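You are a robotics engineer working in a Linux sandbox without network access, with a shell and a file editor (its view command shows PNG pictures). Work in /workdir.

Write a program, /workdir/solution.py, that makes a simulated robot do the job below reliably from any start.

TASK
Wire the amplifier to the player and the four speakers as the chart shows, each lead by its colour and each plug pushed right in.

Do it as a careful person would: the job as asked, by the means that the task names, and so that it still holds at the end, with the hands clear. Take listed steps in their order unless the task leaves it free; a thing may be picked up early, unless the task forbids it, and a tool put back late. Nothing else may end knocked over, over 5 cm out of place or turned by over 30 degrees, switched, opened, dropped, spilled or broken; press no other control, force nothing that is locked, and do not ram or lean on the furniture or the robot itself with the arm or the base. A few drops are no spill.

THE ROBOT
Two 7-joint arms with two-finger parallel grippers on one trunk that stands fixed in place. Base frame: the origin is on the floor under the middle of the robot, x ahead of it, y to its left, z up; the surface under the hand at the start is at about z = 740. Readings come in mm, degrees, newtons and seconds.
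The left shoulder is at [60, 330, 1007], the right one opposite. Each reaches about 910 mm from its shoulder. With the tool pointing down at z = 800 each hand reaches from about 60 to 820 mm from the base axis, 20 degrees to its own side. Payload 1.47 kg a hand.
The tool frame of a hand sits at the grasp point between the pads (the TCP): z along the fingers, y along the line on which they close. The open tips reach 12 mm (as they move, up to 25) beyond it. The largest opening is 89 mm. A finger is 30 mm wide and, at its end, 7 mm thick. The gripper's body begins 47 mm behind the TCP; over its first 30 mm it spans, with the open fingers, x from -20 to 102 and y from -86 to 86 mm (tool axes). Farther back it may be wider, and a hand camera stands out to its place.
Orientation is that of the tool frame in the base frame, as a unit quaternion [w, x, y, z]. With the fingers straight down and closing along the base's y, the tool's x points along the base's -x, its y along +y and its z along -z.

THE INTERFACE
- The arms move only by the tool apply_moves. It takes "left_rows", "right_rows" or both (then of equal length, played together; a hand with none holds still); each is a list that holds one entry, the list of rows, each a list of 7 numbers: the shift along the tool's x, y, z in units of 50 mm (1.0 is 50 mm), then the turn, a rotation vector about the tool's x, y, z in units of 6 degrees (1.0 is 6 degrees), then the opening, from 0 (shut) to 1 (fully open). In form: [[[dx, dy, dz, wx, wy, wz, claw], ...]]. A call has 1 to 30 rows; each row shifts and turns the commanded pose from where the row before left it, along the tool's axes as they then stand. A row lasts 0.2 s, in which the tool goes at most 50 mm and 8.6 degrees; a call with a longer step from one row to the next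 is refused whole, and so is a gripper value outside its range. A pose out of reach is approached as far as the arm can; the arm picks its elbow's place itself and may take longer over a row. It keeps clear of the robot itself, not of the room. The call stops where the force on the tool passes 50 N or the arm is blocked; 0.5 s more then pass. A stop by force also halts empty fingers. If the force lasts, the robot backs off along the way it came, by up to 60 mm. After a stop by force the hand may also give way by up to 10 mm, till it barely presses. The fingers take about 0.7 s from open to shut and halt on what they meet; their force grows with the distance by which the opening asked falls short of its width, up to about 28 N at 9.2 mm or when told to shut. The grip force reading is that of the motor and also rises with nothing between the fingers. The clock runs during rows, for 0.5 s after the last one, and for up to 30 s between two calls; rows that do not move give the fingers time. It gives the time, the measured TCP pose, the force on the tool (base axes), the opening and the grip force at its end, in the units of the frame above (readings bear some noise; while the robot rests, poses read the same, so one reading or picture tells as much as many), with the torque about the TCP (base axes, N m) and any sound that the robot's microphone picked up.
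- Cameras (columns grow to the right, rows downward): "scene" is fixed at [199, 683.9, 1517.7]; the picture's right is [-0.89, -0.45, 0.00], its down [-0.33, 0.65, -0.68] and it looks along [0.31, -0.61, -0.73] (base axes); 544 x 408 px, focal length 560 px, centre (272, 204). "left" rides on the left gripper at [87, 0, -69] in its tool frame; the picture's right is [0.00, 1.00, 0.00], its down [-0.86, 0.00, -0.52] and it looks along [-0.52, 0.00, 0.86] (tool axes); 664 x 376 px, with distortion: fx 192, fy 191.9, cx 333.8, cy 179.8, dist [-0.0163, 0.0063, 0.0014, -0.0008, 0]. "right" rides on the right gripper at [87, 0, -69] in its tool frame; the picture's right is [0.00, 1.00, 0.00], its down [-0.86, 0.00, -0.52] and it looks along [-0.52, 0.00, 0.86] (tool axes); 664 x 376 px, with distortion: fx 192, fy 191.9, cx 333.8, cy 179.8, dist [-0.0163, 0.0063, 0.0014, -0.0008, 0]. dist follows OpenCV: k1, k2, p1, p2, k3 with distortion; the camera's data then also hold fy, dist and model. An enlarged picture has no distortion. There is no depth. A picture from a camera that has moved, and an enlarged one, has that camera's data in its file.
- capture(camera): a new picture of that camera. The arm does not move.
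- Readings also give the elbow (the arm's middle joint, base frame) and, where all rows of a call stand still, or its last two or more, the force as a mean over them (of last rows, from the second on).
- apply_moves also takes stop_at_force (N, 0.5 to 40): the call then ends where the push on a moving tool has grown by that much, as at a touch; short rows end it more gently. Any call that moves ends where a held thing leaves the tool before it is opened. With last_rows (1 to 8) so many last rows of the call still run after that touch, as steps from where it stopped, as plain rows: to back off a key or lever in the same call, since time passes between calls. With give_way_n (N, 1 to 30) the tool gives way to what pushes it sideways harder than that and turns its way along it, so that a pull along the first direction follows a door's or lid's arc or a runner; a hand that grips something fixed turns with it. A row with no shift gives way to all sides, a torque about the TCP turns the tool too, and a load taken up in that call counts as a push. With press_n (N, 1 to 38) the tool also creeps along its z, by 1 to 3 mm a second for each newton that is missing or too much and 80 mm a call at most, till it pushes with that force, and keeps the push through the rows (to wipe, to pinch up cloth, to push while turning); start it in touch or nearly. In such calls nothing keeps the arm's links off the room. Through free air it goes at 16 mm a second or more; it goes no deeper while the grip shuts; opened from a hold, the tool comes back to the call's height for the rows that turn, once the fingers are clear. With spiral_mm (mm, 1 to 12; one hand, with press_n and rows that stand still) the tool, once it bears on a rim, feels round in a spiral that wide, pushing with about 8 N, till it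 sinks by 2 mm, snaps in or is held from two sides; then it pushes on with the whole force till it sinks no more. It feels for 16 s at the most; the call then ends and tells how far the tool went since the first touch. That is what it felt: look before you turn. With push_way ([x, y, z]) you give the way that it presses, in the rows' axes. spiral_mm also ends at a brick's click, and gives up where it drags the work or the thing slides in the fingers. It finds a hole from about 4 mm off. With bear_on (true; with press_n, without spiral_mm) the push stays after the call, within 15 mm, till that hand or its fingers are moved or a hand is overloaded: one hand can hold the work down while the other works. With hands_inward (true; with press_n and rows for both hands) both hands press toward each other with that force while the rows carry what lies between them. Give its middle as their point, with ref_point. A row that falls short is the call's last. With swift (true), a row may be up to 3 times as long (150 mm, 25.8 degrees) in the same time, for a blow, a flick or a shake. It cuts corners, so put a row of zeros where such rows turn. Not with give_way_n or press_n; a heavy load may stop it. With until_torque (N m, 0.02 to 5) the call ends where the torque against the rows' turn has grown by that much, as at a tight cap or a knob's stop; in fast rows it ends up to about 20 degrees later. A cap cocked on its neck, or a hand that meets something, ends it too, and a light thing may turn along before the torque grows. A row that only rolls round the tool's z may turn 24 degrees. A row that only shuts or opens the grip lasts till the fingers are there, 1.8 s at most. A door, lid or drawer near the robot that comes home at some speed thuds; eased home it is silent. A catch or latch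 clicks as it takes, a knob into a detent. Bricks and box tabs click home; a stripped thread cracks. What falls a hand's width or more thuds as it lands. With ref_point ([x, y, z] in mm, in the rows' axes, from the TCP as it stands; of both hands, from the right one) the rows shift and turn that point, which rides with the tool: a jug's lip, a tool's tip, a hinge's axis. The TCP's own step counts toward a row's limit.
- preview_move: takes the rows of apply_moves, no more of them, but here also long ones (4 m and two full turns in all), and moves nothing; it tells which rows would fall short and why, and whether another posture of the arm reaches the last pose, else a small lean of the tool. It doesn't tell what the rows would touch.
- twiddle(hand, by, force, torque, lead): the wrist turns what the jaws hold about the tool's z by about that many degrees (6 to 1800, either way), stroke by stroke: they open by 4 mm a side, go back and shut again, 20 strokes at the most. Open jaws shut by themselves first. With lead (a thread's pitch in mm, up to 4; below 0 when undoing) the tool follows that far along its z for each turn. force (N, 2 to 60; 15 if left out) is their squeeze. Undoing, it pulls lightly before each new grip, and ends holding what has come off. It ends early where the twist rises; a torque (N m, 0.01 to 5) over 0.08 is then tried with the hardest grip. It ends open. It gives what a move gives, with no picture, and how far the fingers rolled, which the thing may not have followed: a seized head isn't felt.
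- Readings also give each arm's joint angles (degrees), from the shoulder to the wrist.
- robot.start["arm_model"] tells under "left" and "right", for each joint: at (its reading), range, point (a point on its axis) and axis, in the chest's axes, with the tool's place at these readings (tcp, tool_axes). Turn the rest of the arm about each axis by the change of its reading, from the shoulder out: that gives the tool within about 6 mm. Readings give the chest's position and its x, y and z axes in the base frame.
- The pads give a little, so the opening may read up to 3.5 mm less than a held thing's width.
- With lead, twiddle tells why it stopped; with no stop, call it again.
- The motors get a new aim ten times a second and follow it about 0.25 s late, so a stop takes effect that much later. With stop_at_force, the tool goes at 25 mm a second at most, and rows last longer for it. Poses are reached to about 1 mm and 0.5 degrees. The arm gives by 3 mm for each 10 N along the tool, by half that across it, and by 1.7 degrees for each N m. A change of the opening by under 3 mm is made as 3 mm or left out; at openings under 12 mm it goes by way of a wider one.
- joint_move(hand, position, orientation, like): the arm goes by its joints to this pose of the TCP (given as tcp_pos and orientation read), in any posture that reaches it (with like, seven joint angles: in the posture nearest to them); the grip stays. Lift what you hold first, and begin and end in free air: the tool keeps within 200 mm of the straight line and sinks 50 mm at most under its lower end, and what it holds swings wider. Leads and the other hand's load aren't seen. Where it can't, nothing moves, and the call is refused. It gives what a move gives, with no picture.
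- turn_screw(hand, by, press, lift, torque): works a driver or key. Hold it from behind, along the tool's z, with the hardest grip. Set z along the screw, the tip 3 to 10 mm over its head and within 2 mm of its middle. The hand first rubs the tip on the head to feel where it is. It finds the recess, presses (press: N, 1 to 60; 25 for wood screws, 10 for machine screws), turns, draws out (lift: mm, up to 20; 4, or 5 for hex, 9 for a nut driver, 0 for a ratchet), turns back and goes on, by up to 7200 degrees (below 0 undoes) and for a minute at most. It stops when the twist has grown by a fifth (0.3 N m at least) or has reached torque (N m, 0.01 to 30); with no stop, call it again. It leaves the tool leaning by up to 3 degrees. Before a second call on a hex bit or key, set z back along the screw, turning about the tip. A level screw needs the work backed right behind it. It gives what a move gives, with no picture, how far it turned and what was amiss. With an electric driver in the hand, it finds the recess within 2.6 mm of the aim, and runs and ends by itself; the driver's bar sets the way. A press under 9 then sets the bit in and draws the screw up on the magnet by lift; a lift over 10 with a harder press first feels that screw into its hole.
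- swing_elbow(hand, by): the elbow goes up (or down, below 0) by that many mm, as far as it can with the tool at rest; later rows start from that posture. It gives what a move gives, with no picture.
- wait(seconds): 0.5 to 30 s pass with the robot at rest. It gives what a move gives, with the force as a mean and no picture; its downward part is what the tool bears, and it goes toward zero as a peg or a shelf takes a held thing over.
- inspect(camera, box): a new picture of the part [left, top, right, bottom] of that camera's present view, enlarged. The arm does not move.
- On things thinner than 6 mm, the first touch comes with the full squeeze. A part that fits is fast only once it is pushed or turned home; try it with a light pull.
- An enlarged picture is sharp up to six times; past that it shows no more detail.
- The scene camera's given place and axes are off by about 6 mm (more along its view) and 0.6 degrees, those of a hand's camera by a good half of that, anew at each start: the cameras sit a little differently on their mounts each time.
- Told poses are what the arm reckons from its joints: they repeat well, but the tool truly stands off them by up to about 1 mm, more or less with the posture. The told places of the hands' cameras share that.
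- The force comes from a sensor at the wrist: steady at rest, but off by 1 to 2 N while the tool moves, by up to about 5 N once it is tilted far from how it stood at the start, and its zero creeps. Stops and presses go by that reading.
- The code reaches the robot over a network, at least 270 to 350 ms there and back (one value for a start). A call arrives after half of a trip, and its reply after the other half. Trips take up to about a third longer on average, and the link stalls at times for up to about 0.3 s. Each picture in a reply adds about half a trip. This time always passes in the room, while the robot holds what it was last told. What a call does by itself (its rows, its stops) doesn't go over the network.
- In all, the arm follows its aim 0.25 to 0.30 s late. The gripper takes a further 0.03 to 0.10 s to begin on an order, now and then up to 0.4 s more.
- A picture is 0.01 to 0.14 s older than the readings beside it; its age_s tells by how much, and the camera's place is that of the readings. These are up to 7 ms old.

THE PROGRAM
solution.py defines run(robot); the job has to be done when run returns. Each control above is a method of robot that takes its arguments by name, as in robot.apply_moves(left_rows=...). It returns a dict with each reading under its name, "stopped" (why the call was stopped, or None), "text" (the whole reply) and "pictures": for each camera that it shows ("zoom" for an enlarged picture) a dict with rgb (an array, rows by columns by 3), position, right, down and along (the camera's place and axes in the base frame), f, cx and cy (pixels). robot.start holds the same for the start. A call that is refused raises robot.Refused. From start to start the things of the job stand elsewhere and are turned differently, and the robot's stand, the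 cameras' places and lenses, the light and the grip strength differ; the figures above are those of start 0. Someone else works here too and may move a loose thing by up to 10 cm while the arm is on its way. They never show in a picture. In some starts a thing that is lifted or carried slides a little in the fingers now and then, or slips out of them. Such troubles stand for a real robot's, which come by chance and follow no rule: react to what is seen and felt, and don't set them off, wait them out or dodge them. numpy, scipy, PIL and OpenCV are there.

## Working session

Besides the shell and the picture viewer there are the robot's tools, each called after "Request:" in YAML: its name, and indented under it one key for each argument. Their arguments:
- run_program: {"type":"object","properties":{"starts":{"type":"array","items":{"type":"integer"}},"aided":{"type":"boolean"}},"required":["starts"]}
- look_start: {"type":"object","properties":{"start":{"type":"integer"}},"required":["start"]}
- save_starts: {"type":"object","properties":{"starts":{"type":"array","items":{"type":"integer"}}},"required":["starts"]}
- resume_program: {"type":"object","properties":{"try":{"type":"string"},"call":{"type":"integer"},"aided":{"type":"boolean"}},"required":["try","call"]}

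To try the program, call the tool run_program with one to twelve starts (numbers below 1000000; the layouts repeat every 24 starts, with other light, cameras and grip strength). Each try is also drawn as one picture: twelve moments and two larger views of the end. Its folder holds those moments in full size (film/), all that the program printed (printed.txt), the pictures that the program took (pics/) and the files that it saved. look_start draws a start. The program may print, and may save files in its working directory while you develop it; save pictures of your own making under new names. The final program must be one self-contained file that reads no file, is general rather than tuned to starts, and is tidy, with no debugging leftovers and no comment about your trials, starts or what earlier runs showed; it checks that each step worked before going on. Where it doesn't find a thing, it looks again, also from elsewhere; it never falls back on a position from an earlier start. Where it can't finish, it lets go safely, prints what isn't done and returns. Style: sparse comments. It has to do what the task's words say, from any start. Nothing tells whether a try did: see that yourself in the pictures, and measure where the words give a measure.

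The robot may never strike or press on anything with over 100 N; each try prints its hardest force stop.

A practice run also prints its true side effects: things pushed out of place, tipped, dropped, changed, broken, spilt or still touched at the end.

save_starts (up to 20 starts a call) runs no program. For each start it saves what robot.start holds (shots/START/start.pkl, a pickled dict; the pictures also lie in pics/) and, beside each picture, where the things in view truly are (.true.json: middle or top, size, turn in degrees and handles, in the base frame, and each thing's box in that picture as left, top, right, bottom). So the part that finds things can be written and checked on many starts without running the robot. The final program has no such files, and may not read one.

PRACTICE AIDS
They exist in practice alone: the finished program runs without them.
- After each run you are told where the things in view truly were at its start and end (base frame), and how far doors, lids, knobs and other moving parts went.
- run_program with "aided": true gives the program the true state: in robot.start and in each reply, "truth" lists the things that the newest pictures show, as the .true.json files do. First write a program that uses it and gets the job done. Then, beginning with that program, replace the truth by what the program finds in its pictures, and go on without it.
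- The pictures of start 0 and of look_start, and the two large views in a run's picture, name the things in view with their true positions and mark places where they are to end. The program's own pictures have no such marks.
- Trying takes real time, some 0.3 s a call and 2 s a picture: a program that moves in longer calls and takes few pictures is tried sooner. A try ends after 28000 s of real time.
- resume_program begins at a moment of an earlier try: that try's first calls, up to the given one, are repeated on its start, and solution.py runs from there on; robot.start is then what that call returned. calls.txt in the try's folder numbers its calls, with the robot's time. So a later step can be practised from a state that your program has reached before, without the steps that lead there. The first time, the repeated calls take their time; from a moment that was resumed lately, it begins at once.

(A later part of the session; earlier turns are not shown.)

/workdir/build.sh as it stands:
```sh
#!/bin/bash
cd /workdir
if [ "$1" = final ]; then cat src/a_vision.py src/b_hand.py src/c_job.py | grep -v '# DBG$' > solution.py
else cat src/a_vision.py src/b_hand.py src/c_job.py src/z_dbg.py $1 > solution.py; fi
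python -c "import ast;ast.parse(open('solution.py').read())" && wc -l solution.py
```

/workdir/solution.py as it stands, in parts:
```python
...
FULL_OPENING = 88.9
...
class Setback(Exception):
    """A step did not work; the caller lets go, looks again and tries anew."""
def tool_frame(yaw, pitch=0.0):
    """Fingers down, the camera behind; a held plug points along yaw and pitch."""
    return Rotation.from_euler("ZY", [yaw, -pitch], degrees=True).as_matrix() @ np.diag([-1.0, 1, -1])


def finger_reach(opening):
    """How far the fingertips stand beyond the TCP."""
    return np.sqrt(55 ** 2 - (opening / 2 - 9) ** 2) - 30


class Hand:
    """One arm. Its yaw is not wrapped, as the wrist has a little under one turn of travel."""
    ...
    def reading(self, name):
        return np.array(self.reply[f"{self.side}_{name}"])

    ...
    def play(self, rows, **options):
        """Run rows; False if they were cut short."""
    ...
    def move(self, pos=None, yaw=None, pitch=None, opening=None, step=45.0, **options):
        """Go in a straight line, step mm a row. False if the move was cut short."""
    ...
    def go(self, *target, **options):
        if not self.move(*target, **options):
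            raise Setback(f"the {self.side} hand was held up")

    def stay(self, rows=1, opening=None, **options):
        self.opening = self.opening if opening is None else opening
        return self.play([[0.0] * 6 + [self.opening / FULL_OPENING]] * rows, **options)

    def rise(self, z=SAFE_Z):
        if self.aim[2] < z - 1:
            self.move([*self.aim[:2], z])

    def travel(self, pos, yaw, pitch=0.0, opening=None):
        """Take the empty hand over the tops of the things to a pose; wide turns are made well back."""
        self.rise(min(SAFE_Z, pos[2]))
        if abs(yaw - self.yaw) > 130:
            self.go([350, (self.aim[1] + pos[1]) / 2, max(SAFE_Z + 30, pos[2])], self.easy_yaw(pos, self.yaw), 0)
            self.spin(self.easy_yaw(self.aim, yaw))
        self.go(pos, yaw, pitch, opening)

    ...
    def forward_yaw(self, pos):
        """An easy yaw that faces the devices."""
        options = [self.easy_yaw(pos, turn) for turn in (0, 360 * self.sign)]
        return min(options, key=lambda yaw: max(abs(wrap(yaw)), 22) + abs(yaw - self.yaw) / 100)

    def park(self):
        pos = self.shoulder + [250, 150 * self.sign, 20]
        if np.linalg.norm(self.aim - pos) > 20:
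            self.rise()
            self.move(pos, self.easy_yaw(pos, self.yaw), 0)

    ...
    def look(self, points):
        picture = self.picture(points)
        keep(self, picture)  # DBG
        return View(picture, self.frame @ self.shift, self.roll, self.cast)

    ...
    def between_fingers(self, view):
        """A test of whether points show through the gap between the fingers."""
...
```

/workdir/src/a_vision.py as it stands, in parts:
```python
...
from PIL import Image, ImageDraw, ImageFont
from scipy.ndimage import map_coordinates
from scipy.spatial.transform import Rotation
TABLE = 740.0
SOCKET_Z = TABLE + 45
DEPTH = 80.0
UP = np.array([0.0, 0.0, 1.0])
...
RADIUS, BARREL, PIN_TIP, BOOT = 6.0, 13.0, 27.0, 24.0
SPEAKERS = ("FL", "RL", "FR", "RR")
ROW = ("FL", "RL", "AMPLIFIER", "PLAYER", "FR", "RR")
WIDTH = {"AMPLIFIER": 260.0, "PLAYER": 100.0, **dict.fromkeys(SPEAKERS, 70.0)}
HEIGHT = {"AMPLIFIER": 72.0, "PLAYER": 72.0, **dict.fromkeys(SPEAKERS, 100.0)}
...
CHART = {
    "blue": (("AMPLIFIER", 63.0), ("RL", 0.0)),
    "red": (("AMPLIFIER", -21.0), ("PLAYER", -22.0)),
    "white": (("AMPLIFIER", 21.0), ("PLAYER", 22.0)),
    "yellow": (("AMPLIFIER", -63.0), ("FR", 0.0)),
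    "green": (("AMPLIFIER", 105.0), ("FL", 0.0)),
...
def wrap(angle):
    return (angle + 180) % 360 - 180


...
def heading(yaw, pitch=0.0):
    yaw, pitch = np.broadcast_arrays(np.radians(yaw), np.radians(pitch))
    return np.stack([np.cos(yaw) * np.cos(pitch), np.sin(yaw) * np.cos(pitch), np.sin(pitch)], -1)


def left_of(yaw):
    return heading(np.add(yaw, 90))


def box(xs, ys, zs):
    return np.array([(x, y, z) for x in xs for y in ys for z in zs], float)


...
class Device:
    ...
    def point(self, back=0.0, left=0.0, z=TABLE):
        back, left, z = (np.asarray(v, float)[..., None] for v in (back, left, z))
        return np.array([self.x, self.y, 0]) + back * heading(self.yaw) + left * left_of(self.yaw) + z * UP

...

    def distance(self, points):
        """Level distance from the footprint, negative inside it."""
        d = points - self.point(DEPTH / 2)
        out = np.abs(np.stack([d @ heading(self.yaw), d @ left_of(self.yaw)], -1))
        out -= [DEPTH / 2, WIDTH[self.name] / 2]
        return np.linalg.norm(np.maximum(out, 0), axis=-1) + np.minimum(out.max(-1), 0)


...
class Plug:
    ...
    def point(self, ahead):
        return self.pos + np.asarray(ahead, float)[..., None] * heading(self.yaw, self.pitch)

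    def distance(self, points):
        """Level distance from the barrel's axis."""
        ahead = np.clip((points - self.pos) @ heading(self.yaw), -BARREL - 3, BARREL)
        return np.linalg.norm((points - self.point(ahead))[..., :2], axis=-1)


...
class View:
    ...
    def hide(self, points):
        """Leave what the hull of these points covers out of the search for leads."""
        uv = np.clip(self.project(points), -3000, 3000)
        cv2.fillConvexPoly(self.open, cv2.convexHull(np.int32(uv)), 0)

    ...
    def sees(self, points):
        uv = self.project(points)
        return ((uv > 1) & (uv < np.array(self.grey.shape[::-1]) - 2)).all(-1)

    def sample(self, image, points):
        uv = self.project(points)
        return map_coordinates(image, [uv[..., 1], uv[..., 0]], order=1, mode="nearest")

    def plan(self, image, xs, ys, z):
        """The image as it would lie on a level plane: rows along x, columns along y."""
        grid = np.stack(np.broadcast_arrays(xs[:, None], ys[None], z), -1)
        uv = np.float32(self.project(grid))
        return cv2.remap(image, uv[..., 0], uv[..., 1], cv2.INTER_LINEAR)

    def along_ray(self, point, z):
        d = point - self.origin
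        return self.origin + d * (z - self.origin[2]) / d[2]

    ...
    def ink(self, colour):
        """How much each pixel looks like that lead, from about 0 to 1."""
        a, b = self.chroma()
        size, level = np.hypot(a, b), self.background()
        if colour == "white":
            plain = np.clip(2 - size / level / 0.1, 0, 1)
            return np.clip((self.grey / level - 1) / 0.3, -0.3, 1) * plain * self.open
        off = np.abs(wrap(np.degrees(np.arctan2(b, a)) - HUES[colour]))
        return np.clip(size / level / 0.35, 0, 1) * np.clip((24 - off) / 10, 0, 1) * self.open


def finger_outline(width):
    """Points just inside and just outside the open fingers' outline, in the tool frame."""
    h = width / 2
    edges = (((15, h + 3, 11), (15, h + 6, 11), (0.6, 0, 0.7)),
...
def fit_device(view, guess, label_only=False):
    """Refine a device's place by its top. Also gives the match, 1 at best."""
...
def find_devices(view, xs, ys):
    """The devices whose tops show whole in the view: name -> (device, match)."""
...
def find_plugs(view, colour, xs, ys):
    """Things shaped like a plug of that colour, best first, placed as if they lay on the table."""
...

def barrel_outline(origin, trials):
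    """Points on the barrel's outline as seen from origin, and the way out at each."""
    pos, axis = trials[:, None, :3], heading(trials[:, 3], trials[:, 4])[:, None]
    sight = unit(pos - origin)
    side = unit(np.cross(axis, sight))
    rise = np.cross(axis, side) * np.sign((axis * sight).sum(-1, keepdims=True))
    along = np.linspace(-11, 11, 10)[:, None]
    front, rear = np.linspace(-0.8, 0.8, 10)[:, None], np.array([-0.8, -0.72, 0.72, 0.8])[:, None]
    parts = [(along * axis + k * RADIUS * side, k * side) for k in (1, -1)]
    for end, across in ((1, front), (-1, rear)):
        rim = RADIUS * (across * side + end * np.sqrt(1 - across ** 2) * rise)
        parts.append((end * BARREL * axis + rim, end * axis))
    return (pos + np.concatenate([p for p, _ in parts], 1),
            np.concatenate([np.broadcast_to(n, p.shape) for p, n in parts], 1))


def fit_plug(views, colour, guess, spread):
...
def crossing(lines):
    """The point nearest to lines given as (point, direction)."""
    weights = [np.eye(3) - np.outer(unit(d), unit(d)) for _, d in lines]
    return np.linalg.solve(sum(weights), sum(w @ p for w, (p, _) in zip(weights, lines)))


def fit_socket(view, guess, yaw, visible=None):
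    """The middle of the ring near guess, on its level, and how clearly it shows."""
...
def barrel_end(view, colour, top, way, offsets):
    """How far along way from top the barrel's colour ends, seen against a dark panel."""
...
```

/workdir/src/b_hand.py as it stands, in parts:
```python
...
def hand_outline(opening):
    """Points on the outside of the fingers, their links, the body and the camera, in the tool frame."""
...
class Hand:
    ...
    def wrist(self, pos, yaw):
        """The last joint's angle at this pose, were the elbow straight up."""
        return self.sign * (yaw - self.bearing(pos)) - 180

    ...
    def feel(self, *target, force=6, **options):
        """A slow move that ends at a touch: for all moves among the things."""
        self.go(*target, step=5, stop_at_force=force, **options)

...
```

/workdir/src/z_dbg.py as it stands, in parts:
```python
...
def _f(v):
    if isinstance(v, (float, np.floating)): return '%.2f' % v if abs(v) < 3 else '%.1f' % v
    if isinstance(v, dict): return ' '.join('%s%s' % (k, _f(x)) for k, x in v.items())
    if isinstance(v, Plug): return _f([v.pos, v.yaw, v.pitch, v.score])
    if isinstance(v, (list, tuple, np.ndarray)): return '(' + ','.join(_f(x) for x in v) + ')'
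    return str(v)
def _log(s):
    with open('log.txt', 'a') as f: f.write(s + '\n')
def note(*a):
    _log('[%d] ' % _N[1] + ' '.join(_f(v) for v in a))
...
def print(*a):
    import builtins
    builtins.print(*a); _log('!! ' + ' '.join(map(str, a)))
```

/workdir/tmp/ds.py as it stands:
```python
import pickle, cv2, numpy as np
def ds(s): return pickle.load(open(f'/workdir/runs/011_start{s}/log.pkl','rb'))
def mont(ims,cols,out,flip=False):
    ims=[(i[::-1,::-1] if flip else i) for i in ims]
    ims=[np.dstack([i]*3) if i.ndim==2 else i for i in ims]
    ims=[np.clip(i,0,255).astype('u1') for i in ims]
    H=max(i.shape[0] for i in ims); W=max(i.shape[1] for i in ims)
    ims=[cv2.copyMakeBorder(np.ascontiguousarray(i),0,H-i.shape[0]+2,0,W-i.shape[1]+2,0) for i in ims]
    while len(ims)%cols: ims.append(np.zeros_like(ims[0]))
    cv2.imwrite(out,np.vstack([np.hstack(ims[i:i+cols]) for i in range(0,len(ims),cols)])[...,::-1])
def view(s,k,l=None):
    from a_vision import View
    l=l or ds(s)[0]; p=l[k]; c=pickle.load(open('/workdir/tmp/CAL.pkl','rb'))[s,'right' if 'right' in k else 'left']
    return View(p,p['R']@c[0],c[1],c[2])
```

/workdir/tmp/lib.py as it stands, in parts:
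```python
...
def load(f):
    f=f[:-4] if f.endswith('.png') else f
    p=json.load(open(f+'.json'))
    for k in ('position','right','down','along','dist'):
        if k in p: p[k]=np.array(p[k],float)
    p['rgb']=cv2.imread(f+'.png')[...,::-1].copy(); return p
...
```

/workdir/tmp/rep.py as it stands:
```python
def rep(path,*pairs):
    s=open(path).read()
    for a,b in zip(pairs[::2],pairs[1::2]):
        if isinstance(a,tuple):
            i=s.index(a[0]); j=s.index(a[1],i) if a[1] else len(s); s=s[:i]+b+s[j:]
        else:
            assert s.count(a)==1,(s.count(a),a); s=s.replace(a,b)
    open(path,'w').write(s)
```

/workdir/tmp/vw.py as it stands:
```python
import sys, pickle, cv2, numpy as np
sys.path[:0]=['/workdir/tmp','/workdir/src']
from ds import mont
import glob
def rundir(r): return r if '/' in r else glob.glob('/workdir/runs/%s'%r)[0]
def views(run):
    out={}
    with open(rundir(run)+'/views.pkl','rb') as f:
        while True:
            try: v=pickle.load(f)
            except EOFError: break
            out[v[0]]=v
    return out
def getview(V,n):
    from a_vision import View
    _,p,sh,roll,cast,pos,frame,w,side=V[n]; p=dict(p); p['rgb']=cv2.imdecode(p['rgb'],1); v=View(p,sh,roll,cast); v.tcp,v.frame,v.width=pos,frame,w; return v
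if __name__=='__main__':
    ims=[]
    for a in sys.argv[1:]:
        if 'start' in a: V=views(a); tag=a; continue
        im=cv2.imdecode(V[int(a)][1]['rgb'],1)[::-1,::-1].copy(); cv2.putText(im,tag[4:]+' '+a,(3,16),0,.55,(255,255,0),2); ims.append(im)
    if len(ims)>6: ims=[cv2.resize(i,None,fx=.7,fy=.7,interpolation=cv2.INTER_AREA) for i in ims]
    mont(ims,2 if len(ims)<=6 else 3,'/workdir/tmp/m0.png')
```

```bash
cd /workdir && python - <<'EOF'
import sys; sys.path.insert(0,'tmp')
from rep import rep
rep('src/a_vision.py',
'from scipy.ndimage import map_coordinates','from scipy.ndimage import map_coordinates, maximum_filter1d',
'''def barrel_outline(''','''def lies_under(view, colour, plug):
    """Whether another lead crosses over the plug: it then shows on the plug and on both sides of it."""
    foreign, line = view.inks(set(CHART) - {colour}), plug.point(np.arange(-BOOT - 10, PIN_TIP + 10))
    left, middle, right = (view.sample(foreign, line + side * left_of(plug.yaw)) for side in (9, 0, -9))
    flanks = np.minimum(maximum_filter1d(left, 21), maximum_filter1d(right, 21))
    return np.minimum(middle, flanks)[10:-10].max() > 0.5


def barrel_outline(''',
'''        return np.clip(size / level / 0.35, 0, 1) * np.clip((24 - off) / 10, 0, 1) * self.open
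''','''        return np.clip(size / level / 0.35, 0, 1) * np.clip((24 - off) / 10, 0, 1) * self.open

    def inks(self, colours):
        """1 where any of these leads shows."""
        return np.float32(np.max([self.ink(colour) for colour in colours], 0) > 0.6)
''',
'''    def distance(self, points):
        """Level distance from the barrel's axis."""
        ahead = np.clip((points - self.pos) @ heading(self.yaw), -BARREL - 3, BARREL)
''','''    def distance(self, points):
        """Level distance from the barrel's axis."""
        ahead = np.clip((points - self.pos) @ heading(self.yaw), -BARREL - 5, BARREL + 5)
''')
EOF
cat > src/c_job.py <<'EOF'


# --------------------------------------------------------------------- job

STAND_OFF = 14.0
HOVER_Z = TABLE + 138


@dataclass
class Grip:
    """A way to take a plug: the TCP sits back mm behind the barrel's middle."""
    hand: Hand
    yaw: float
    roll: float
    back: float
    opening: float
    flipped: bool  # the hand faces the other way than the plug
    direct: bool  # the plug can go straight to its socket
    crowded: bool  # a cable lies between the open fingers
    covered: bool


class Job:
    def __init__(self, robot):
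        self.robot = robot
        self.hands = [Hand(robot, side) for side in ("left", "right")]
        self.hand = self.hands[0]
        self.devices = {}
        self.backed_at = {}  # the x of each pushed device's face when the rail stopped it
        self.seated = set()
        self.last_seen = {}
        self.failed_grips, self.phantoms, self.moves = [], [], 0

    @property
    def line(self):
        return max(self.backed_at.values(), default=None)

    def use(self, hand):
        for other in self.hands:
            if other is not hand:
                other.park()
        self.hand = hand
        return hand

    def easiest(self, poses):
        """(strain, hand, whole turn to add to the yaws) for going through these poses."""
        found = [(max(hand.strain(pos, yaw + turn) for pos, yaw in poses), hand, turn)
                 for hand in self.hands for turn in (0, 360, -360)]
        return min(found, key=lambda o: o[0] + 0.12 * (o[1] is not self.hand)
                   + abs(poses[0][1] + o[2] - o[1].yaw) / 5000)

    def vantage(self, pos, pitch):
        pos = np.array(pos, float)
        hand = min(self.hands, key=lambda h: max(np.linalg.norm((pos - h.shoulder)[:2]), 580) - 10 * (h is self.hand))
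        self.use(hand).travel(pos, hand.forward_yaw(pos), pitch, FULL_OPENING)
        return hand

    # ---- devices

    def survey(self):
        """Find all six devices, from further places where some do not show."""
        found = {}
        for x, y, z in ((410, 340, 290), (410, 90, 290), (410, -160, 290), (470, 450, 330), (470, 200, 330),
                        (470, -50, 330), (470, -280, 330), (330, 400, 260), (330, 100, 260), (330, -220, 260)):
            hand = self.vantage((x, y, TABLE + z), 22)
            view = hand.look(box((x - 50, x + 290), (y - 170, y + 170), [TABLE + 100]))
            seen = find_devices(view, np.arange(x - 110.0, x + 330), np.arange(y - 290.0, y + 290))
            for name, (device, quality) in seen.items():
                merit = quality - abs(device.y - y) / 1500
                if merit > found.get(name, (0, 0))[1]:
                    found[name] = device, merit
            note("survey", {n: (d.x, d.y, d.yaw, q) for n, (d, q) in seen.items()})  # DBG
            if len(found) == len(WIDTH):
                break
        self.devices.update({name: device for name, (device, _) in found.items()})
        if len(found) < len(WIDTH):
            raise Setback("not found: " + ", ".join(name for name in WIDTH if name not in found))

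    def locate(self, name):
        """A fresh, close look at one device."""
        old = self.devices[name]
        hand = self.vantage((old.x - 45, old.y, TABLE + 230), 15)
        view = hand.look(old.point([-45, -45, 100, 100], [-90, 90, -90, 90], TABLE + HEIGHT[name]))
        device, quality = fit_device(view, old)
        if quality < 0.86 or np.hypot(device.x - old.x, device.y - old.y) > 12:
            xs, ys = np.arange(old.x - 110, old.x + 150), np.arange(old.y - 170, old.y + 170)
            device, quality = find_devices(view, xs, ys).get(name, (None, 0))
        note("locate", name, device and (device.x, device.y, device.yaw), quality)  # DBG
        if device is None:
            self.survey()
        else:
            self.devices[name] = device
        return self.devices[name]

    def room(self, points, name=None, z=TABLE):
        """Level distance of points from the other devices that are taller than z."""
        return min((d.distance(points).min() for d in self.devices.values()
                    if d.name != name and TABLE + HEIGHT[d.name] > z), default=np.inf)

    def leeway(self, device, ys):
        """The gap to its neighbours that a device would have at the rail at each y."""
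        return np.min([np.full(np.shape(ys), 99.0)]
                      + [np.abs(ys - d.point(DEPTH / 2)[1]) - (WIDTH[d.name] + WIDTH[device.name]) / 2
                         for d in self.devices.values() if d.name != device.name and d.x > device.x - 40], 0)

    def is_backed(self, device):
        x = self.backed_at.get(device.name, self.line)
        return x is not None and device.x > x - 4.5 and abs(device.yaw) < 2.5

    def in_lane(self, device):
        return self.is_backed(device) or abs(device.yaw) < 19 and self.leeway(device, device.point(DEPTH / 2)[1]) > 2

    def slide_into_lane(self, name):
        """Take a device by its top and slide it in front of the nearest gap in the row."""
        start = self.devices[name]
        ys = start.y + np.arange(-250, 251)
        lane = ys[np.argmin(np.abs(ys - start.y) + 20 * np.maximum(0, 20 - self.leeway(start, ys)))]
        rim = np.linspace(0, 1, 9)[:, None, None]

        def sweep(a, b):
            for t in np.linspace(0.15, 1, 10):
                corners = Device(name, *((1 - t) * np.array(a) + t * np.array(b))).corners()
                yield rim * corners + (1 - rim) * np.roll(corners, 1, 0)

        for x in start.x - np.arange(0, 140, 10):
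            path = [(start.x, start.y, start.yaw), (x, start.y, start.yaw), (x, lane, 0.0)]
            least = min(3.0, self.room(start.corners(), name) - 1)
            if all(self.room(p, name) > least for a, b in zip(path, path[1:]) for p in sweep(a, b)):
                break
        holds = [(0, 40.0), (0, 20.0), (90, 40.0), (-90, 40.0)][0 if name in SPEAKERS else 2:]
        z = TABLE + HEIGHT[name] - 5
        plans = []
        for rank, (across, back) in enumerate(holds):
            poses = [(Device(name, *p).point(back, 0, z), p[2] + across) for p in path]
            fingers = [pos + box((-17, 0, 17), (-58, -40, 40, 58), [0]) @ tool_frame(yaw).T for pos, yaw in poses]
            tight = max(0, 2 - self.room(np.array(fingers), name, z - 20))
            strain, hand, turn = self.easiest(poses)
            plans.append((tight + 3 * max(strain - 0.7, 0) + 0.1 * rank, hand, [(p, a + turn) for p, a in poses]))
        _, hand, poses = min(plans, key=lambda plan: plan[0])
        note("slide", name, path, poses, [p[0] for p in plans])  # DBG
        self.use(hand).travel([*poses[0][0][:2], HOVER_Z], poses[0][1], 0, FULL_OPENING)
        hand.feel(poses[0][0])
        hand.stay(opening=60)
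        if hand.width < 66:
            raise Setback(f"{name} was not between the fingers")
        for pos, yaw in poses[1:]:
            hand.feel(pos, yaw, force=16)
        hand.stay(opening=min(hand.width + 12, FULL_OPENING))
        hand.rise()
        self.devices[name] = Device(name, *path[-1])

    def push_to_rail(self, name):
        """Push a device back with two fingertips till the rail stops it."""
        device, lean = self.devices[name], 6
        opening = min(WIDTH[name] - 26, FULL_OPENING)
        tips = tool_frame(0, lean) @ (-15, 0, finger_reach(opening))
        y = device.point(DEPTH / 2)[1]
        first = device.x - abs(np.tan(np.radians(device.yaw))) * (opening / 2 + 10 + abs(y - device.y)) - 8
        last = max(device.x + 70 if self.line is None else self.line + 14, first + 25)
        start, end = (np.array([x, y, TABLE + 56]) - tips for x in (first, last))
        _, hand, yaw = self.easiest([(start, 0), (end, 0)])
        self.use(hand).travel([*start[:2], HOVER_Z], yaw, lean, opening)
        hand.feel(start, force=8)
        if self.line is not None and last - first > 60:
            hand.feel(end - (40, 0, 0), force=10)
        touched = not hand.move(end, step=2.5, stop_at_force=10) and hand.reply["stopped"]
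        x = (hand.pos + tips)[0]
        note("pushed", name, x, bool(touched))  # DBG
        hand.move(hand.aim - (10, 0, 0))
        hand.rise()
        self.devices[name] = Device(name, x, y, 0.0)
        if touched:
            self.backed_at[name] = x
        else:
            raise Setback(f"{name} has not reached the rail")

    def line_up(self):
        """Stand the devices square against the rail, which takes the push of the plugs."""
        for name in sorted(WIDTH, key=lambda n: self.devices[n].x):
            if not self.in_lane(self.devices[name]) and not self.in_lane(self.locate(name)):
                self.slide_into_lane(name)
                self.locate(name)
        for name in sorted(WIDTH, key=lambda n: (n != "AMPLIFIER", -self.devices[n].y)):
            if not self.is_backed(self.devices[name]):
                self.push_to_rail(name)

    def check_row(self):
        """See whether a device has moved, and put it back."""
        row = sorted(self.devices.values(), key=lambda d: d.y)
        hand = self.vantage((np.median([d.x for d in row]) - 90, (row[0].y + row[-1].y) / 2, TABLE + 320), 22)
        moved = []
        for half in (row[:3], row[3:]):
            view = hand.look(np.vstack([d.corners(TABLE + HEIGHT[d.name]) for d in half]))
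            for old in half:
                new, quality = fit_device(view, old)
                _log("    row " + _f((old.name, new.x - old.x, new.y - old.y, new.yaw - old.yaw, quality)))  # DBG
                if quality < 0.65 or np.hypot(new.x - old.x, new.y - old.y) > 10 or abs(new.yaw - old.yaw) > 6:
                    moved.append(old.name)
        for name in moved:
            self.locate(name)
        self.line_up()

    # ---- finding plugs

    def socket(self, end):
        return self.devices[end[0]].point(0, end[1], SOCKET_Z)

    def open_ends(self, colour):
        return [end for end in CHART[colour] if (colour, end) not in self.seated]

    def mask(self, view):
        """Hide the devices, whose panels mirror the leads."""
        for device in self.devices.values():
            view.hide(np.vstack([device.corners(), device.corners(TABLE + HEIGHT[device.name])]))
        return view

    def loose_plugs(self, view, colour, xs, ys):
        """The likely loose plugs of a colour in a view, best first."""
        plugs = find_plugs(view, colour, xs, ys)
        for end in set(CHART[colour]) - set(self.open_ends(colour)):
            seen = view.along_ray(self.socket(end) - (BARREL, 0, 0), TABLE + RADIUS)
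            plugs = [p for p in plugs if np.linalg.norm(p.pos - seen) > 22]
        for plug in plugs:
            plug.score -= 0.35 * sum(np.linalg.norm(plug.pos - p) < 15 for p in self.phantoms)
        return sorted((p for p in plugs if p.score > 0.5), key=lambda p: -p.score)

    def search(self, colour, wanted):
        """The loose plugs of a lead and a view of the table round them."""
        x, y = self.line - 150, self.devices["AMPLIFIER"].y - 50
        places = [(x, y), (x - 70, y), (x, y + 230), (x, y - 230), (x - 70, y + 250), (x - 70, y - 250)]
        if colour in self.last_seen:
            places.insert(0, (min(x, self.last_seen[colour][0] + 50), self.last_seen[colour][1]))
        best = [], None
        for x, y in places:
            x = max(x, 270)
            hand = self.vantage((x + 30, y, TABLE + 220), -10)
            view = self.mask(hand.look(box((x - 150, x + 145), (y - 210, y + 210), [TABLE])))
            plugs = self.loose_plugs(view, colour, np.arange(x - 200, self.line), np.arange(y - 300, y + 300))[:wanted]
            note("search", colour, [(p.pos[:2], p.yaw, p.score) for p in plugs])  # DBG
            if sum(p.score for p in plugs) > sum(p.score for p in best[0]):
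                best = plugs, view
            if len(plugs) == wanted and plugs[-1].score > 0.9:
                break
        if not best[0]:
            raise Setback(f"no loose {colour} plug in sight")
        self.last_seen[colour] = np.mean([p.pos for p in best[0]], 0)
        return best

    def pair_up(self, plugs, ends):
        """The plug to take next and its socket, so that the lead ends up without a loop."""
        plugs = sorted(plugs, key=lambda p: -p.pos[0])
        plug = plugs[len(self.failed_grips) // 2 % len(plugs)]
        if len(plugs) == 2:
            way = heading(plugs[0].yaw) + heading(plugs[1].yaw)
            is_left = np.cross(way, 2 * plug.pos - plugs[0].pos - plugs[1].pos)[2] > 0
        else:
            is_left = plug.yaw < 0
        return plug, (max if is_left else min)(ends, key=lambda end: self.socket(end)[1])

    def measure(self, colour, plug, hand, yaw):
        """The plug's pose from two close views, the second with the camera over it."""
        above = np.array([*plug.pos[:2], HOVER_Z])

        def awkward(pos):
            return max(hand.strain(pos, yaw) - 0.75, 0) * 4 + max(pos[0] - self.line, 210 - pos[0], 0) / 20

        aside = min((above + 20 * heading(yaw) + side * left_of(yaw) for side in (85, -85)),
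                    key=lambda pos: awkward(pos) + pos[0] / 500)
        ahead = min((67, 50, 30, 10), key=lambda d: awkward(above + d * heading(yaw)) - d / 100)
        views, sights = [], []
        for pos in (aside, above + ahead * heading(yaw)):
            self.use(hand).travel(pos, yaw, 0, 30)
            view = self.mask(hand.look(plug.pos + box((-56, 56), (-60, 60), [0]) @ tool_frame(yaw).T))
            xs, ys = (np.arange(v - 75, v + 75) for v in plug.pos[:2])
            near = [p for p in self.loose_plugs(view, colour, xs, ys) if np.linalg.norm(p.pos - plug.pos) < 36]
            if not near:
                self.phantoms.append(plug.pos)
                raise Setback(f"the {colour} plug is not where it was")
            views.append(view)
            sights.append(min(near, key=lambda p: np.linalg.norm(p.pos - plug.pos) - 30 * p.score))
        pos = crossing([(v.origin, p.pos - v.origin) for v, p in zip(views, sights)])
        pos = views[1].along_ray(sights[1].pos, np.clip(pos[2], TABLE, TABLE + 50))
        fitted = fit_plug(views, colour, Plug(pos, sights[1].yaw), (1.5, 1.5, 2.5, 4, 8))
        note("measure", colour, plug.pos, pos, fitted)  # DBG
        if fitted.score < 0.3 or fitted.pos[2] > TABLE + 35 and fitted.pos[0] > self.line - 35:
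            self.phantoms.append(plug.pos)
            raise Setback(f"the {colour} plug does not show as a loose one")
        if fitted.pos[2] < TABLE + RADIUS + 2.3 and abs(fitted.pitch) < 11:
            level = Plug(views[1].along_ray(fitted.pos, TABLE + RADIUS), fitted.yaw)
            fitted = fit_plug(views[1:], colour, level, (0.5, 0.5, 0, 1, 0))
        return fitted, views[1]

    # ---- handling plugs

    def clash(self, pos, frame, opening):
        """How far the hand at this pose would reach into a device or a plug that is in."""
        points = pos + hand_outline(opening) @ frame.T
        gaps = [np.maximum(d.distance(points), points[:, 2] - TABLE - HEIGHT[d.name]) for d in self.devices.values()]
        gaps += [np.maximum(Plug(self.socket(end) - (20, 0, 0), 0).distance(points), points[:, 2] - SOCKET_Z) - RADIUS
                 for _, end in self.seated]
        return max(0, 3.5 - np.min(gaps))

    def crowding(self, colour, plug, view):
        """A function that rates what lies in the way of the fingers at a hold, and between them."""
        xs, ys = (np.arange(v - 80, v + 80) for v in plug.pos[:2])
        neighbours = [p for c in CHART for p in find_plugs(view, c, xs, ys)
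                      if p.score > 0.85 and (c != colour or plug.distance(view.along_ray(p.pos, plug.pos[2])) > 8)]
        own, any_lead = view.inks([colour]), view.inks(CHART)
        foreign = view.inks(set(CHART) - {colour, "white"})

        def rate(back, opening):
            def strip(sides):
                return plug.point(np.arange(-16, 17, 2) - back)[:, None] + np.outer(sides, left_of(plug.yaw))

            inner, outer = (strip(np.r_[sides, -sides]) for sides in
                            (np.arange(7.8, opening / 2 + 1), opening / 2 + np.arange(1, 9)))
            between = view.sample(any_lead, inner).mean()
            cost = 2 * between + 3 * view.sample(any_lead, outer).mean() + 6 * view.sample(foreign, strip([-3, 0, 3])).mean()
            cost += sum(max(0, RADIUS + 0.5 - p.distance(outer).min()) for p in neighbours)
            if back > 20:
                cost += 2 * (1 - view.sample(own, strip(np.arange(-4, 5))).max(1).mean())
            return cost, between > 0.04
        return rate

    def choose_grip(self, colour, plug, socket, view=None):
        """The best hold on the plug; without a view, as if nothing lay near it."""
        rate = self.crowding(colour, plug, view) if view else lambda *_: (0, False)
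        covered = bool(view) and lies_under(view, colour, plug)
        postures = ((23, 0), (18, 0), (18, 9), (18, -9), (18, 14), (18, -14))
        grips = []
        for back, (opening, roll), flipped in product((12, 8, 16, 29, 38, 3, -8, -16, -22), postures, (False, True)):
            yaw = plug.yaw + 180 * flipped
            frame = tool_frame(yaw, 0, roll)
            pos = plug.point(-back) - 22 * frame[:, 2]
            cost, crowded = rate(back, opening)
            cost += self.clash(pos, frame, opening) + 0.08 * (opening < 20) + abs(back - 12) / 60 + abs(roll) / 12
            cost += 0.5 * sum(abs(g.back - back) < 9 for g in self.failed_grips[1:]) + 2 * (roll != 0 and back > 20)
            may_go_direct = not (flipped or covered) and 8 <= back <= 16
            for direct in (False, True)[:1 + may_go_direct]:
                strain, hand, turn = self.easiest([(pos, yaw)] + [(socket - (PIN_TIP + back - 12, 0, 0), 0)] * direct)
                total = cost + 0.5 * strain + 5 * (strain > 1) + 0.3 * flipped
                total += 0.9 * crowded if direct else 1.2 + 0.3 * self.moves
                grips.append((total, Grip(hand, yaw + turn, roll, back, opening, flipped, direct, crowded, covered)))
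        cost, grip = min(grips, key=lambda g: g[0])
        note("grip", cost, grip.hand.side, [v for v in vars(grip).values()][1:5], [k for k, v in list(vars(grip).items())[5:] if v])  # DBG
        return grip

    def take(self, plug, grip):
        """Close the fingers on the plug. Gives its middle in the tool frame."""
        hand = self.use(grip.hand)
        pitch = np.clip(plug.pitch, -15, 15) * (-1 if grip.flipped else 1)
        frame = tool_frame(grip.yaw, pitch, grip.roll)
        down = frame[:, 2]
        tips = plug.point(-grip.back) + (5.0 if grip.back > 30 else 2.4 if grip.crowded else 4.2) * down
        lowest = tips[2] - np.abs(frame[2, :2]) @ (15, grip.opening / 2 + 7)
        pos = tips - (finger_reach(grip.opening) + max(TABLE + 0.5 - lowest, 0)) * down
        hand.travel([*(pos - 22 * down)[:2], HOVER_Z], grip.yaw, 0, grip.opening)
        hand.feel(pos - 22 * down, grip.yaw, pitch, grip.roll, force=5)
        if not hand.move(pos, step=3, stop_at_force=4):
            hand.move(hand.pos - 0.3 * down)
        if hand.pos[2] > pos[2] + 3.5:
            raise Setback("a finger landed on something")
        hand.stay(opening=0)
        if hand.width > 13:
            hand.stay(opening=grip.opening)
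            hand.move(hand.aim - max(pos[2] + 2.0 - hand.pos[2], 0.5) * down)
            hand.stay(opening=0)
        if not (10.5 if -10 < grip.back < 20 else 1.5) < hand.width < 13:
            raise Setback(f"the fingers closed to {hand.width:.1f} mm")
        return (plug.pos - hand.pos) @ hand.frame * (1, 0, 1)

    def lay_down(self, colour, held, grip, views, socket):
        """Put the held plug on a clear piece of table, turned toward the devices.
        One that lies under another lead is drawn out along the table."""
        hand = grip.hand
        here = hand.pos + hand.frame @ held
        ahead = hand.yaw - 180 * grip.flipped
        clutter = [view.clutter() for view in views]
        foreign = [view.inks(set(CHART) - {colour}) for view in views]
        fingers = box(range(-16, 17, 4), range(-18, 19, 4), [21]) @ hand.frame.T

        def share_of(images, points):
            values = 1.0
            for view, image in zip(views, images):
                values = np.where(view.sees(points), view.sample(image, points), values)
            return values.mean()

        spots = []
        for dx, dy, part in product(range(-90, 91, 15), range(-90, 91, 15), (0,) if grip.covered else (1, 0.5, 0)):
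            turn = -part * np.clip(wrap(ahead), -110, 110)
            spot, frame = np.array([here[0] + dx, here[1] + dy, TABLE + RADIUS]), tool_frame(hand.yaw + turn)
            pos = spot - frame @ held
            zone = spot + box(range(-36, 33, 4), range(-24, 25, 4), [-4]) @ tool_frame(ahead + turn + 180).T
            cost = 12 * share_of(clutter, zone) + np.hypot(dx, dy) / 200 + 0.3 * (1 - part)
            cost += np.linalg.norm(spot - socket + (130, 0, 0)) / 300 + max(0, 72 - self.room(spot)) / 8
            cost += 6 * max(0, hand.strain(pos, hand.yaw + turn) - 0.7) + self.clash(pos, frame, 23)
            cost += 0.6 * min(self.easiest([(spot, wrap(ahead + turn)), (socket - (PIN_TIP, 0, 0), 0)])[0], 2)
            if grip.covered:
                cost += np.hypot(dx, dy) * share_of(foreign, np.linspace(hand.pos, pos, 8)[:, None] + fingers)
            spots.append((cost, pos, hand.yaw + turn))
        cost, pos, yaw = min(spots, key=lambda spot: spot[0])
        note("lay down", cost, pos, yaw)  # DBG
        self.moves += 1
        z = hand.aim[2] + 1.5 if grip.covered else max(hand.aim[2], TABLE + 90)
        hand.feel([*hand.aim[:2], z])
        hand.move([*pos[:2], z], yaw, 0, hand.roll * grip.covered, step=5, stop_at_force=5)
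        hand.move([*hand.aim[:2], pos[2] + 0.3], step=4, stop_at_force=3)
        hand.stay(opening=min(hand.width + 10, 22))
        hand.rise()

    def carry(self, hand, held, socket, yaw):
        """Bring the pin to just before its socket."""
        tip = held - (PIN_TIP, 0, 0)
        pos = socket - STAND_OFF * heading(yaw) - tool_frame(yaw) @ tip
        z = pos[2] + 30
        hand.feel([*hand.aim[:2], z])
        if hand.aim[0] > pos[0] - 10:
            hand.feel([pos[0] - 10, hand.aim[1], z])
        hand.feel([pos[0] - 8, pos[1], z], yaw, 0, 0)
        if abs(hand.reading("joint angles")[6]) > 170:
            # Turning a little too far swings the elbow and leaves the wrist some play.
            hand.move(yaw=yaw + 6 * np.sign(hand.sign * hand.wrist(pos, yaw)))
        hand.feel(pos, yaw)
        if not 10.5 < hand.width < 13:
            raise Setback("the plug slipped out")

    def sight(self, hand, colour, held, socket):
        """The socket's place and how far the held barrel has slid, seen between the fingers."""
        top = hand.pos + hand.frame @ (held - (BARREL, 0, RADIUS))
        view = hand.look([top - 12 * UP, socket + (0, 14, 16), socket + (0, -14, 16)])
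        ring, quality = fit_socket(view, socket, hand.yaw, hand.between_fingers(view))
        slip, clear = barrel_end(view, colour, top, -hand.frame[:, 0], np.arange(-14, 14, 0.2))
        note("sight", ring - socket, quality, "slip", slip, clear)  # DBG
        return (ring if quality > 0.15 else None), (slip if clear > 0.25 else None)

    def press(self, hand, force, rows, **options):
        """Push the plug on with that force. True if it was heard to snap in."""
        hand.stay(rows, press_n=force, push_way=[-1, 0, 0], **options)
        return "snap" in hand.reply["text"]

    def release(self, hand):
        self.press(hand, 1, 6, give_way_n=1)
        hand.stay(opening=24)
        hand.move([hand.aim[0] - 4, hand.aim[1], HOVER_Z])

    def insert(self, hand, colour, held, socket):
        """Line the pin up by sight and push it in. Gives the socket's place and whether it snapped."""
        ring, slip = self.sight(hand, colour, held, socket)
        if ring is None:
            raise Setback("the socket does not show")
        if slip is None or abs(slip) > 2.4 + 0.5 * len(self.failed_grips):
            raise Setback("the plug has shifted in the fingers")
        way, tip = heading(hand.yaw), held - (PIN_TIP + slip, 0, 0)
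        hand.go(hand.aim + ring - 4 * way - (hand.pos + hand.frame @ tip), step=5)

        def depth():
            return (hand.pos + hand.frame @ tip - ring) @ way

        snapped = self.press(hand, 10, 10)
        note("depth", depth())  # DBG
        if not snapped and depth() < 4.5:
            on_rim = depth()
            hand.move(hand.aim - 8 * way)
            snapped = self.press(hand, 12, 5, spiral_mm=5)
            note("spiral", depth())  # DBG
            if not snapped and depth() < min(on_rim + 2, 3):
                hand.feel(hand.aim - 20 * way)
                raise Setback("the pin did not find its socket")
        for force in (20, 26):
            if not snapped:
                snapped = self.press(hand, force, 9, give_way_n=1.5, ref_point=held.tolist())
                note("depth", depth(), hand.pitch)  # DBG
        self.release(hand)
        return ring, snapped

    def push_home(self, hand, ring, gap):
        """Push a plug that is part way in by its shoulder, where the fingers cannot slide."""
        pos = ring - (gap + 2 * BARREL + 18) * heading(hand.yaw) + 21 * UP
        hand.go([*pos[:2], hand.aim[2]], pitch=0, roll=0, opening=22)
        hand.feel(pos)
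        hand.stay(opening=0)
        snapped = False
        for force in (18, 28, 37):
            if not snapped and 2 < hand.width < 13:
                snapped = self.press(hand, force, 9, give_way_n=1.5, ref_point=[0, 0, 21])
        self.release(hand)
        return snapped

    def plug_gap(self, hand, colour, socket):
        """The socket's place and how far a plug of that colour stands out of it; None if there is none."""
        view, way = hand.look(socket + box((-45, 10), (-25, 25), [0])), heading(hand.yaw)
        ring, quality = fit_socket(view, socket, hand.yaw)
        ring = ring if quality > 0.08 else socket
        end, clear = barrel_end(view, colour, ring + RADIUS * UP, way, np.arange(-16, 3, 0.2))
        barrel = ring + np.arange(end - 20, end - 3)[:, None] * way + 3 * UP
        body = min(view.sample(view.ink(colour), barrel + side * left_of(hand.yaw)).mean() for side in (-3, 3))
        note("gap", colour, -end, clear, body, "ring", ring - socket, quality)  # DBG
        return ring, (-end if clear > 0.2 and body > 0.4 else None)

    def secure(self, hand, colour, end, ring, snapped):
        """Look at a socket from above, push its plug home if it stands out, and record whether it is in."""
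        self.seated.discard((colour, end))
        for _ in range(4):
            ring, gap = self.plug_gap(hand, colour, ring)
            note("RESULT", colour, end, snapped, gap)  # DBG
            if gap is None:
                return
            if gap < (2.5 if snapped else 1.5):
                self.seated.add((colour, end))
                return
            snapped = self.push_home(hand, ring, gap)
        raise Setback(f"the {colour} plug will not go right in")

    def review(self, colour, end):
        socket = self.socket(end)
        _, hand, turn = self.easiest([(socket - (45, 0, 0), 0), (socket - (20, 0, 0), 0)])
        self.use(hand).travel([socket[0] - 28, socket[1], HOVER_Z], turn + self.devices[end[0]].yaw, 0, 24)
        self.secure(hand, colour, end, socket, (colour, end) in self.seated)

    def connect(self, colour):
        """One try at getting one more plug of this lead in, or to a better place."""
        ends = self.open_ends(colour)
        plugs, table = self.search(colour, len(ends))
        plug, end = self.pair_up(plugs, ends)
        device = self.locate(end[0])
        if not self.is_backed(device):
            self.line_up()
            return
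        socket = self.socket(end)
        grip = self.choose_grip(colour, plug, socket)
        plug, close = self.measure(colour, plug, grip.hand, grip.yaw)
        grip = self.choose_grip(colour, plug, socket, close)
        hand = grip.hand
        try:
            held = self.take(plug, grip)
            note("held", held, hand.width)  # DBG
            shallow = finger_reach(hand.width) - held[2] < 3
            if not grip.direct or shallow and self.moves < 3:
                self.lay_down(colour, held, grip, (table, close), socket)
                return
            try:
                self.carry(hand, held, socket, 360 * round((grip.yaw - plug.yaw) / 360) + device.yaw)
                ring, snapped = self.insert(hand, colour, held, socket)
            except Setback:
                if hand.width > 3:
                    self.lay_down(colour, held, grip, (table, close), socket)
                raise
            self.secure(hand, colour, end, ring, snapped)
            if (colour, end) not in self.seated:
                raise Setback(f"the {colour} plug did not stay in")
        except Setback:
            self.failed_grips.append(grip)
            raise
        self.failed_grips, self.phantoms, self.moves = [], [], 0

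    # ---- the whole job

    def let_go(self):
        """Put down what the hand holds and take it clear."""
        hand = self.hand
        if hand.opening < hand.width - 1 or hand.opening == 0:
            if 2 < hand.width < 14 and hand.aim[2] > TABLE + 35:
                if hand.aim[0] > self.line - 70:
                    hand.move(hand.aim - (45, 0, 0), step=5, stop_at_force=5)
                hand.move([*hand.aim[:2], TABLE + 28], step=5, stop_at_force=3)
            hand.stay(opening=min(hand.width + 11, FULL_OPENING))
        hand.rise()

    def attempt(self, step, *args):
        try:
            step(*args)
            return True
        except (Setback, self.robot.Refused) as setback:
            print("Setback:", setback)
            self.let_go()
            return False

    def tidy_row(self):
        return any(self.attempt(self.check_row) for _ in range(4))

    def wire(self, colour):
        self.failed_grips, self.phantoms, self.moves = [], [], 0
        for _ in range(12):
            if not self.open_ends(colour):
                return
            self.tidy_row()
            if not self.attempt(self.connect, colour):
                self.tidy_row()
                for end in self.open_ends(colour):
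                    self.attempt(self.review, colour, end)

    def run(self):
        ready = all(any(self.attempt(self.use(hand).calibrate) for _ in range(2)) for hand in self.hands[::-1])
        ready = ready and any(self.attempt(self.survey) for _ in range(2))
        ready = ready and (self.attempt(self.line_up) or self.tidy_row() or self.line is not None)
        for _ in range(3 * ready):
            for colour in CHART:
                self.wire(colour)
            self.tidy_row()
            for colour, end in sorted(self.seated, key=lambda plug: self.socket(plug[1])[1]):
                self.attempt(self.review, colour, end)
            if len(self.seated) == 2 * len(CHART):
                break
        for hand in self.hands:
            hand.park()
        for colour in CHART:
            for name, _ in self.open_ends(colour):
                print(f"Not done: the {colour} lead is not plugged into {name}.")
        note("END", len(self.seated), _time.time() - _T0)  # DBG


def run(robot):
    Job(robot).run()
EOF
python - <<'EOF'
import sys; sys.path.insert(0,'/workdir/tmp')
from rep import rep
rep('/workdir/src/a_vision.py','ROW = ("FL", "RL", "AMPLIFIER", "PLAYER", "FR", "RR")\n','')
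rep('/workdir/src/z_dbg.py',"    builtins.print(*a); _log(","    _log(")
EOF
./build.sh; grep -n 'ROW' solution.py
```

```text
1257 solution.py
```

```bash
cd /workdir && cat > tmp/sm.py <<'EOF'
import sys,re,glob
def summ(d,full):
    L=open(d+'/log.txt').read().split('\n'); out=[]; cur=''; ok=0; view=0; events=[]
    for l in L:
        if l.startswith('    view'): view=int(l.split()[1]); continue
        if l.startswith('    '):
            m=re.search(r'passed its limit at (\d+) N|out of reach|blocked|left the tool|thud',l)
            if m: cur+=' <%s>'%m.group(0)
            continue
        w=l.split()
        if not w: continue
        if w[0]=='!!': cur+=' !!%s(v%d)'%(' '.join(w[2:] if w[1]=='Setback:' else w[1:]),view); continue
        k=w[1]
        if k=='search':
            if ' S' in cur and cur.rstrip().endswith('S'): cur+='S'
            else: out.append(cur); cur='%s %s S'%(w[0],w[2])
        elif k=='measure': cur+=' v%d %s'%(view,w[-1]); 
        elif k=='grip' and ' v' in cur: cur+=' g'+' '.join(x[0] if x in('left','right') else x for x in w[2:])
        elif k=='held': cur+=' h%s/%s'%(w[2].split(',')[-1][:-1],w[3])
        elif k=='sight': cur+=' s'+w[5]
        elif k in('depth','spiral'): cur+=' %s%s'%(k[0] if k=='depth' else 'SPIRAL',w[2])
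        elif k=='lay': cur+=' LAY'+w[3]
        elif k=='RESULT':
            s=' R(%s,%s)'%(w[4][0],w[5])
            if ' R(' in cur and re.fullmatch(r' R\(T,-?[01]\.\d+\)',s) and 'R(T' in cur: cur+='.'
            else: cur+=s
        elif k in('pushed','slide'): cur+=' %s:%s'%(k[:4],w[2][:3])
        elif k=='calibrated': cur+=' cal'+w[-1].split(',')[-1][:-1]
        elif k=='REFUSED': cur+=' '+l
        elif k=='END': cur+=' END '+w[0]+' '+w[2]
    out.append(cur)
    print('==',d[5:])
    for o in out:
        plain=re.search(r' s-?[\d.]+( d[\d.]+)+ R\(T,-?[01]\.\d+\)$',o) and '!!' not in o and 'SPIRAL' not in o and '<' not in o
        quiet=plain or (o.split()[-1].startswith('LAY') and '!!' not in o and '<' not in o)
        if full or not quiet: print(' ',o)
    print('   attempts',len(out)-1,'lay',sum('LAY' in o for o in out))
full='-f' in sys.argv
for a in sys.argv[1:]:
    if a!='-f':
        for d in sorted(glob.glob('runs/'+a),key=lambda d:int(d.split('start')[1])): summ(d,full)
EOF
cat > tmp/smoke.py <<'EOF'
import sys,pickle,time,numpy as np
sys.path[:0]=['tmp','src']
import os; os.chdir('/workdir')
src=open('solution.py').read(); g={}; exec(src,g)
g['_log']=lambda s: sys.stdout.write(s[:200]+'\n')
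import vw,cv2
V=vw.views('015_start4')
def gv(n):
    _,p,sh,roll,cast,pos,frame,w,side=V[n]; p=dict(p); p['rgb']=cv2.imdecode(p['rgb'],1); return g['View'](p,sh,roll,cast)
class R: start=pickle.load(open('shots/4/start.pkl','rb')); Refused=KeyError
job=g['Job'](R); D=g['Device']
job.devices={n:D(n,586,y,0) for n,y in (('FL',425),('RL',331),('AMPLIFIER',135),('PLAYER',-64),('FR',-172),('RR',-280))}
job.backed_at={'AMPLIFIER':586}
job.seated={(c,e) for c in('blue','red') for e in g['CHART'][c]}
for n in (66,69,73):
    t=job.mask(gv(n)); print([(p.pos[:2],round(p.score,2)) for p in job.loose_plugs(t,'white',np.arange(250.,586),np.arange(-200.,400))])
plug=g['Plug'](np.array([444.6,247.7,746]),-122.9); close=job.mask(gv(72)); sock=job.socket(('AMPLIFIER',21))
t0=time.time(); grip=job.choose_grip('white',plug,sock,close); print(time.time()-t0)
job.choose_grip('white',g['Plug'](np.array([413,267,746.]),-122.9),sock,close)
job.choose_grip('blue',g['Plug'](np.array([536,100,746.]),-97),sock)
job.choose_grip('blue',g['Plug'](np.array([531,100,746.]),-97),sock)
job.choose_grip('blue',g['Plug'](np.array([521,100,746.]),-97),sock)
h=grip.hand; h.reply=dict(h.reply); pos=plug.point(-grip.back)+[0,0,21]
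h.reply[h.side+'_tcp_pos']=pos; h.reply[h.side+'_orientation']=np.roll(g['Rotation'].from_matrix(g['tool_frame'](grip.yaw)).as_quat(),1); h.yaw=grip.yaw; h.aim=pos
h.play=lambda *a,**k: True
t0=time.time(); job.lay_down('white',(plug.pos-h.pos)@h.frame,grip,(job.mask(gv(69)),close),sock); print(time.time()-t0,pos)
EOF
python tmp/smoke.py
```

```text
[(array([413., 267.]), 1.41), (array([446., 248.]), 1.18)]
[(array([413., 269.]), 1.46), (array([446., 249.]), 1.31)]
[(array([413., 268.]), 1.38), (array([445., 247.]), 1.17)]
[0] grip 1.62 left (237.1,0,29,18) (covered)
0.7719104290008545
[0] grip 2.06 left (237.1,0,3,23) (crowded)
[0] grip 2.91 left (263,14,-16,18) ()
[0] grip 2.50 left (263,9,-16,18) ()
[0] grip 1.61 left (263,0,-8,18) ()
[0] lay down 1.50 (505.4,287.0,767.0) 237.1
0.43816566467285156 [460.35205905 272.04897607 767.        ]
```

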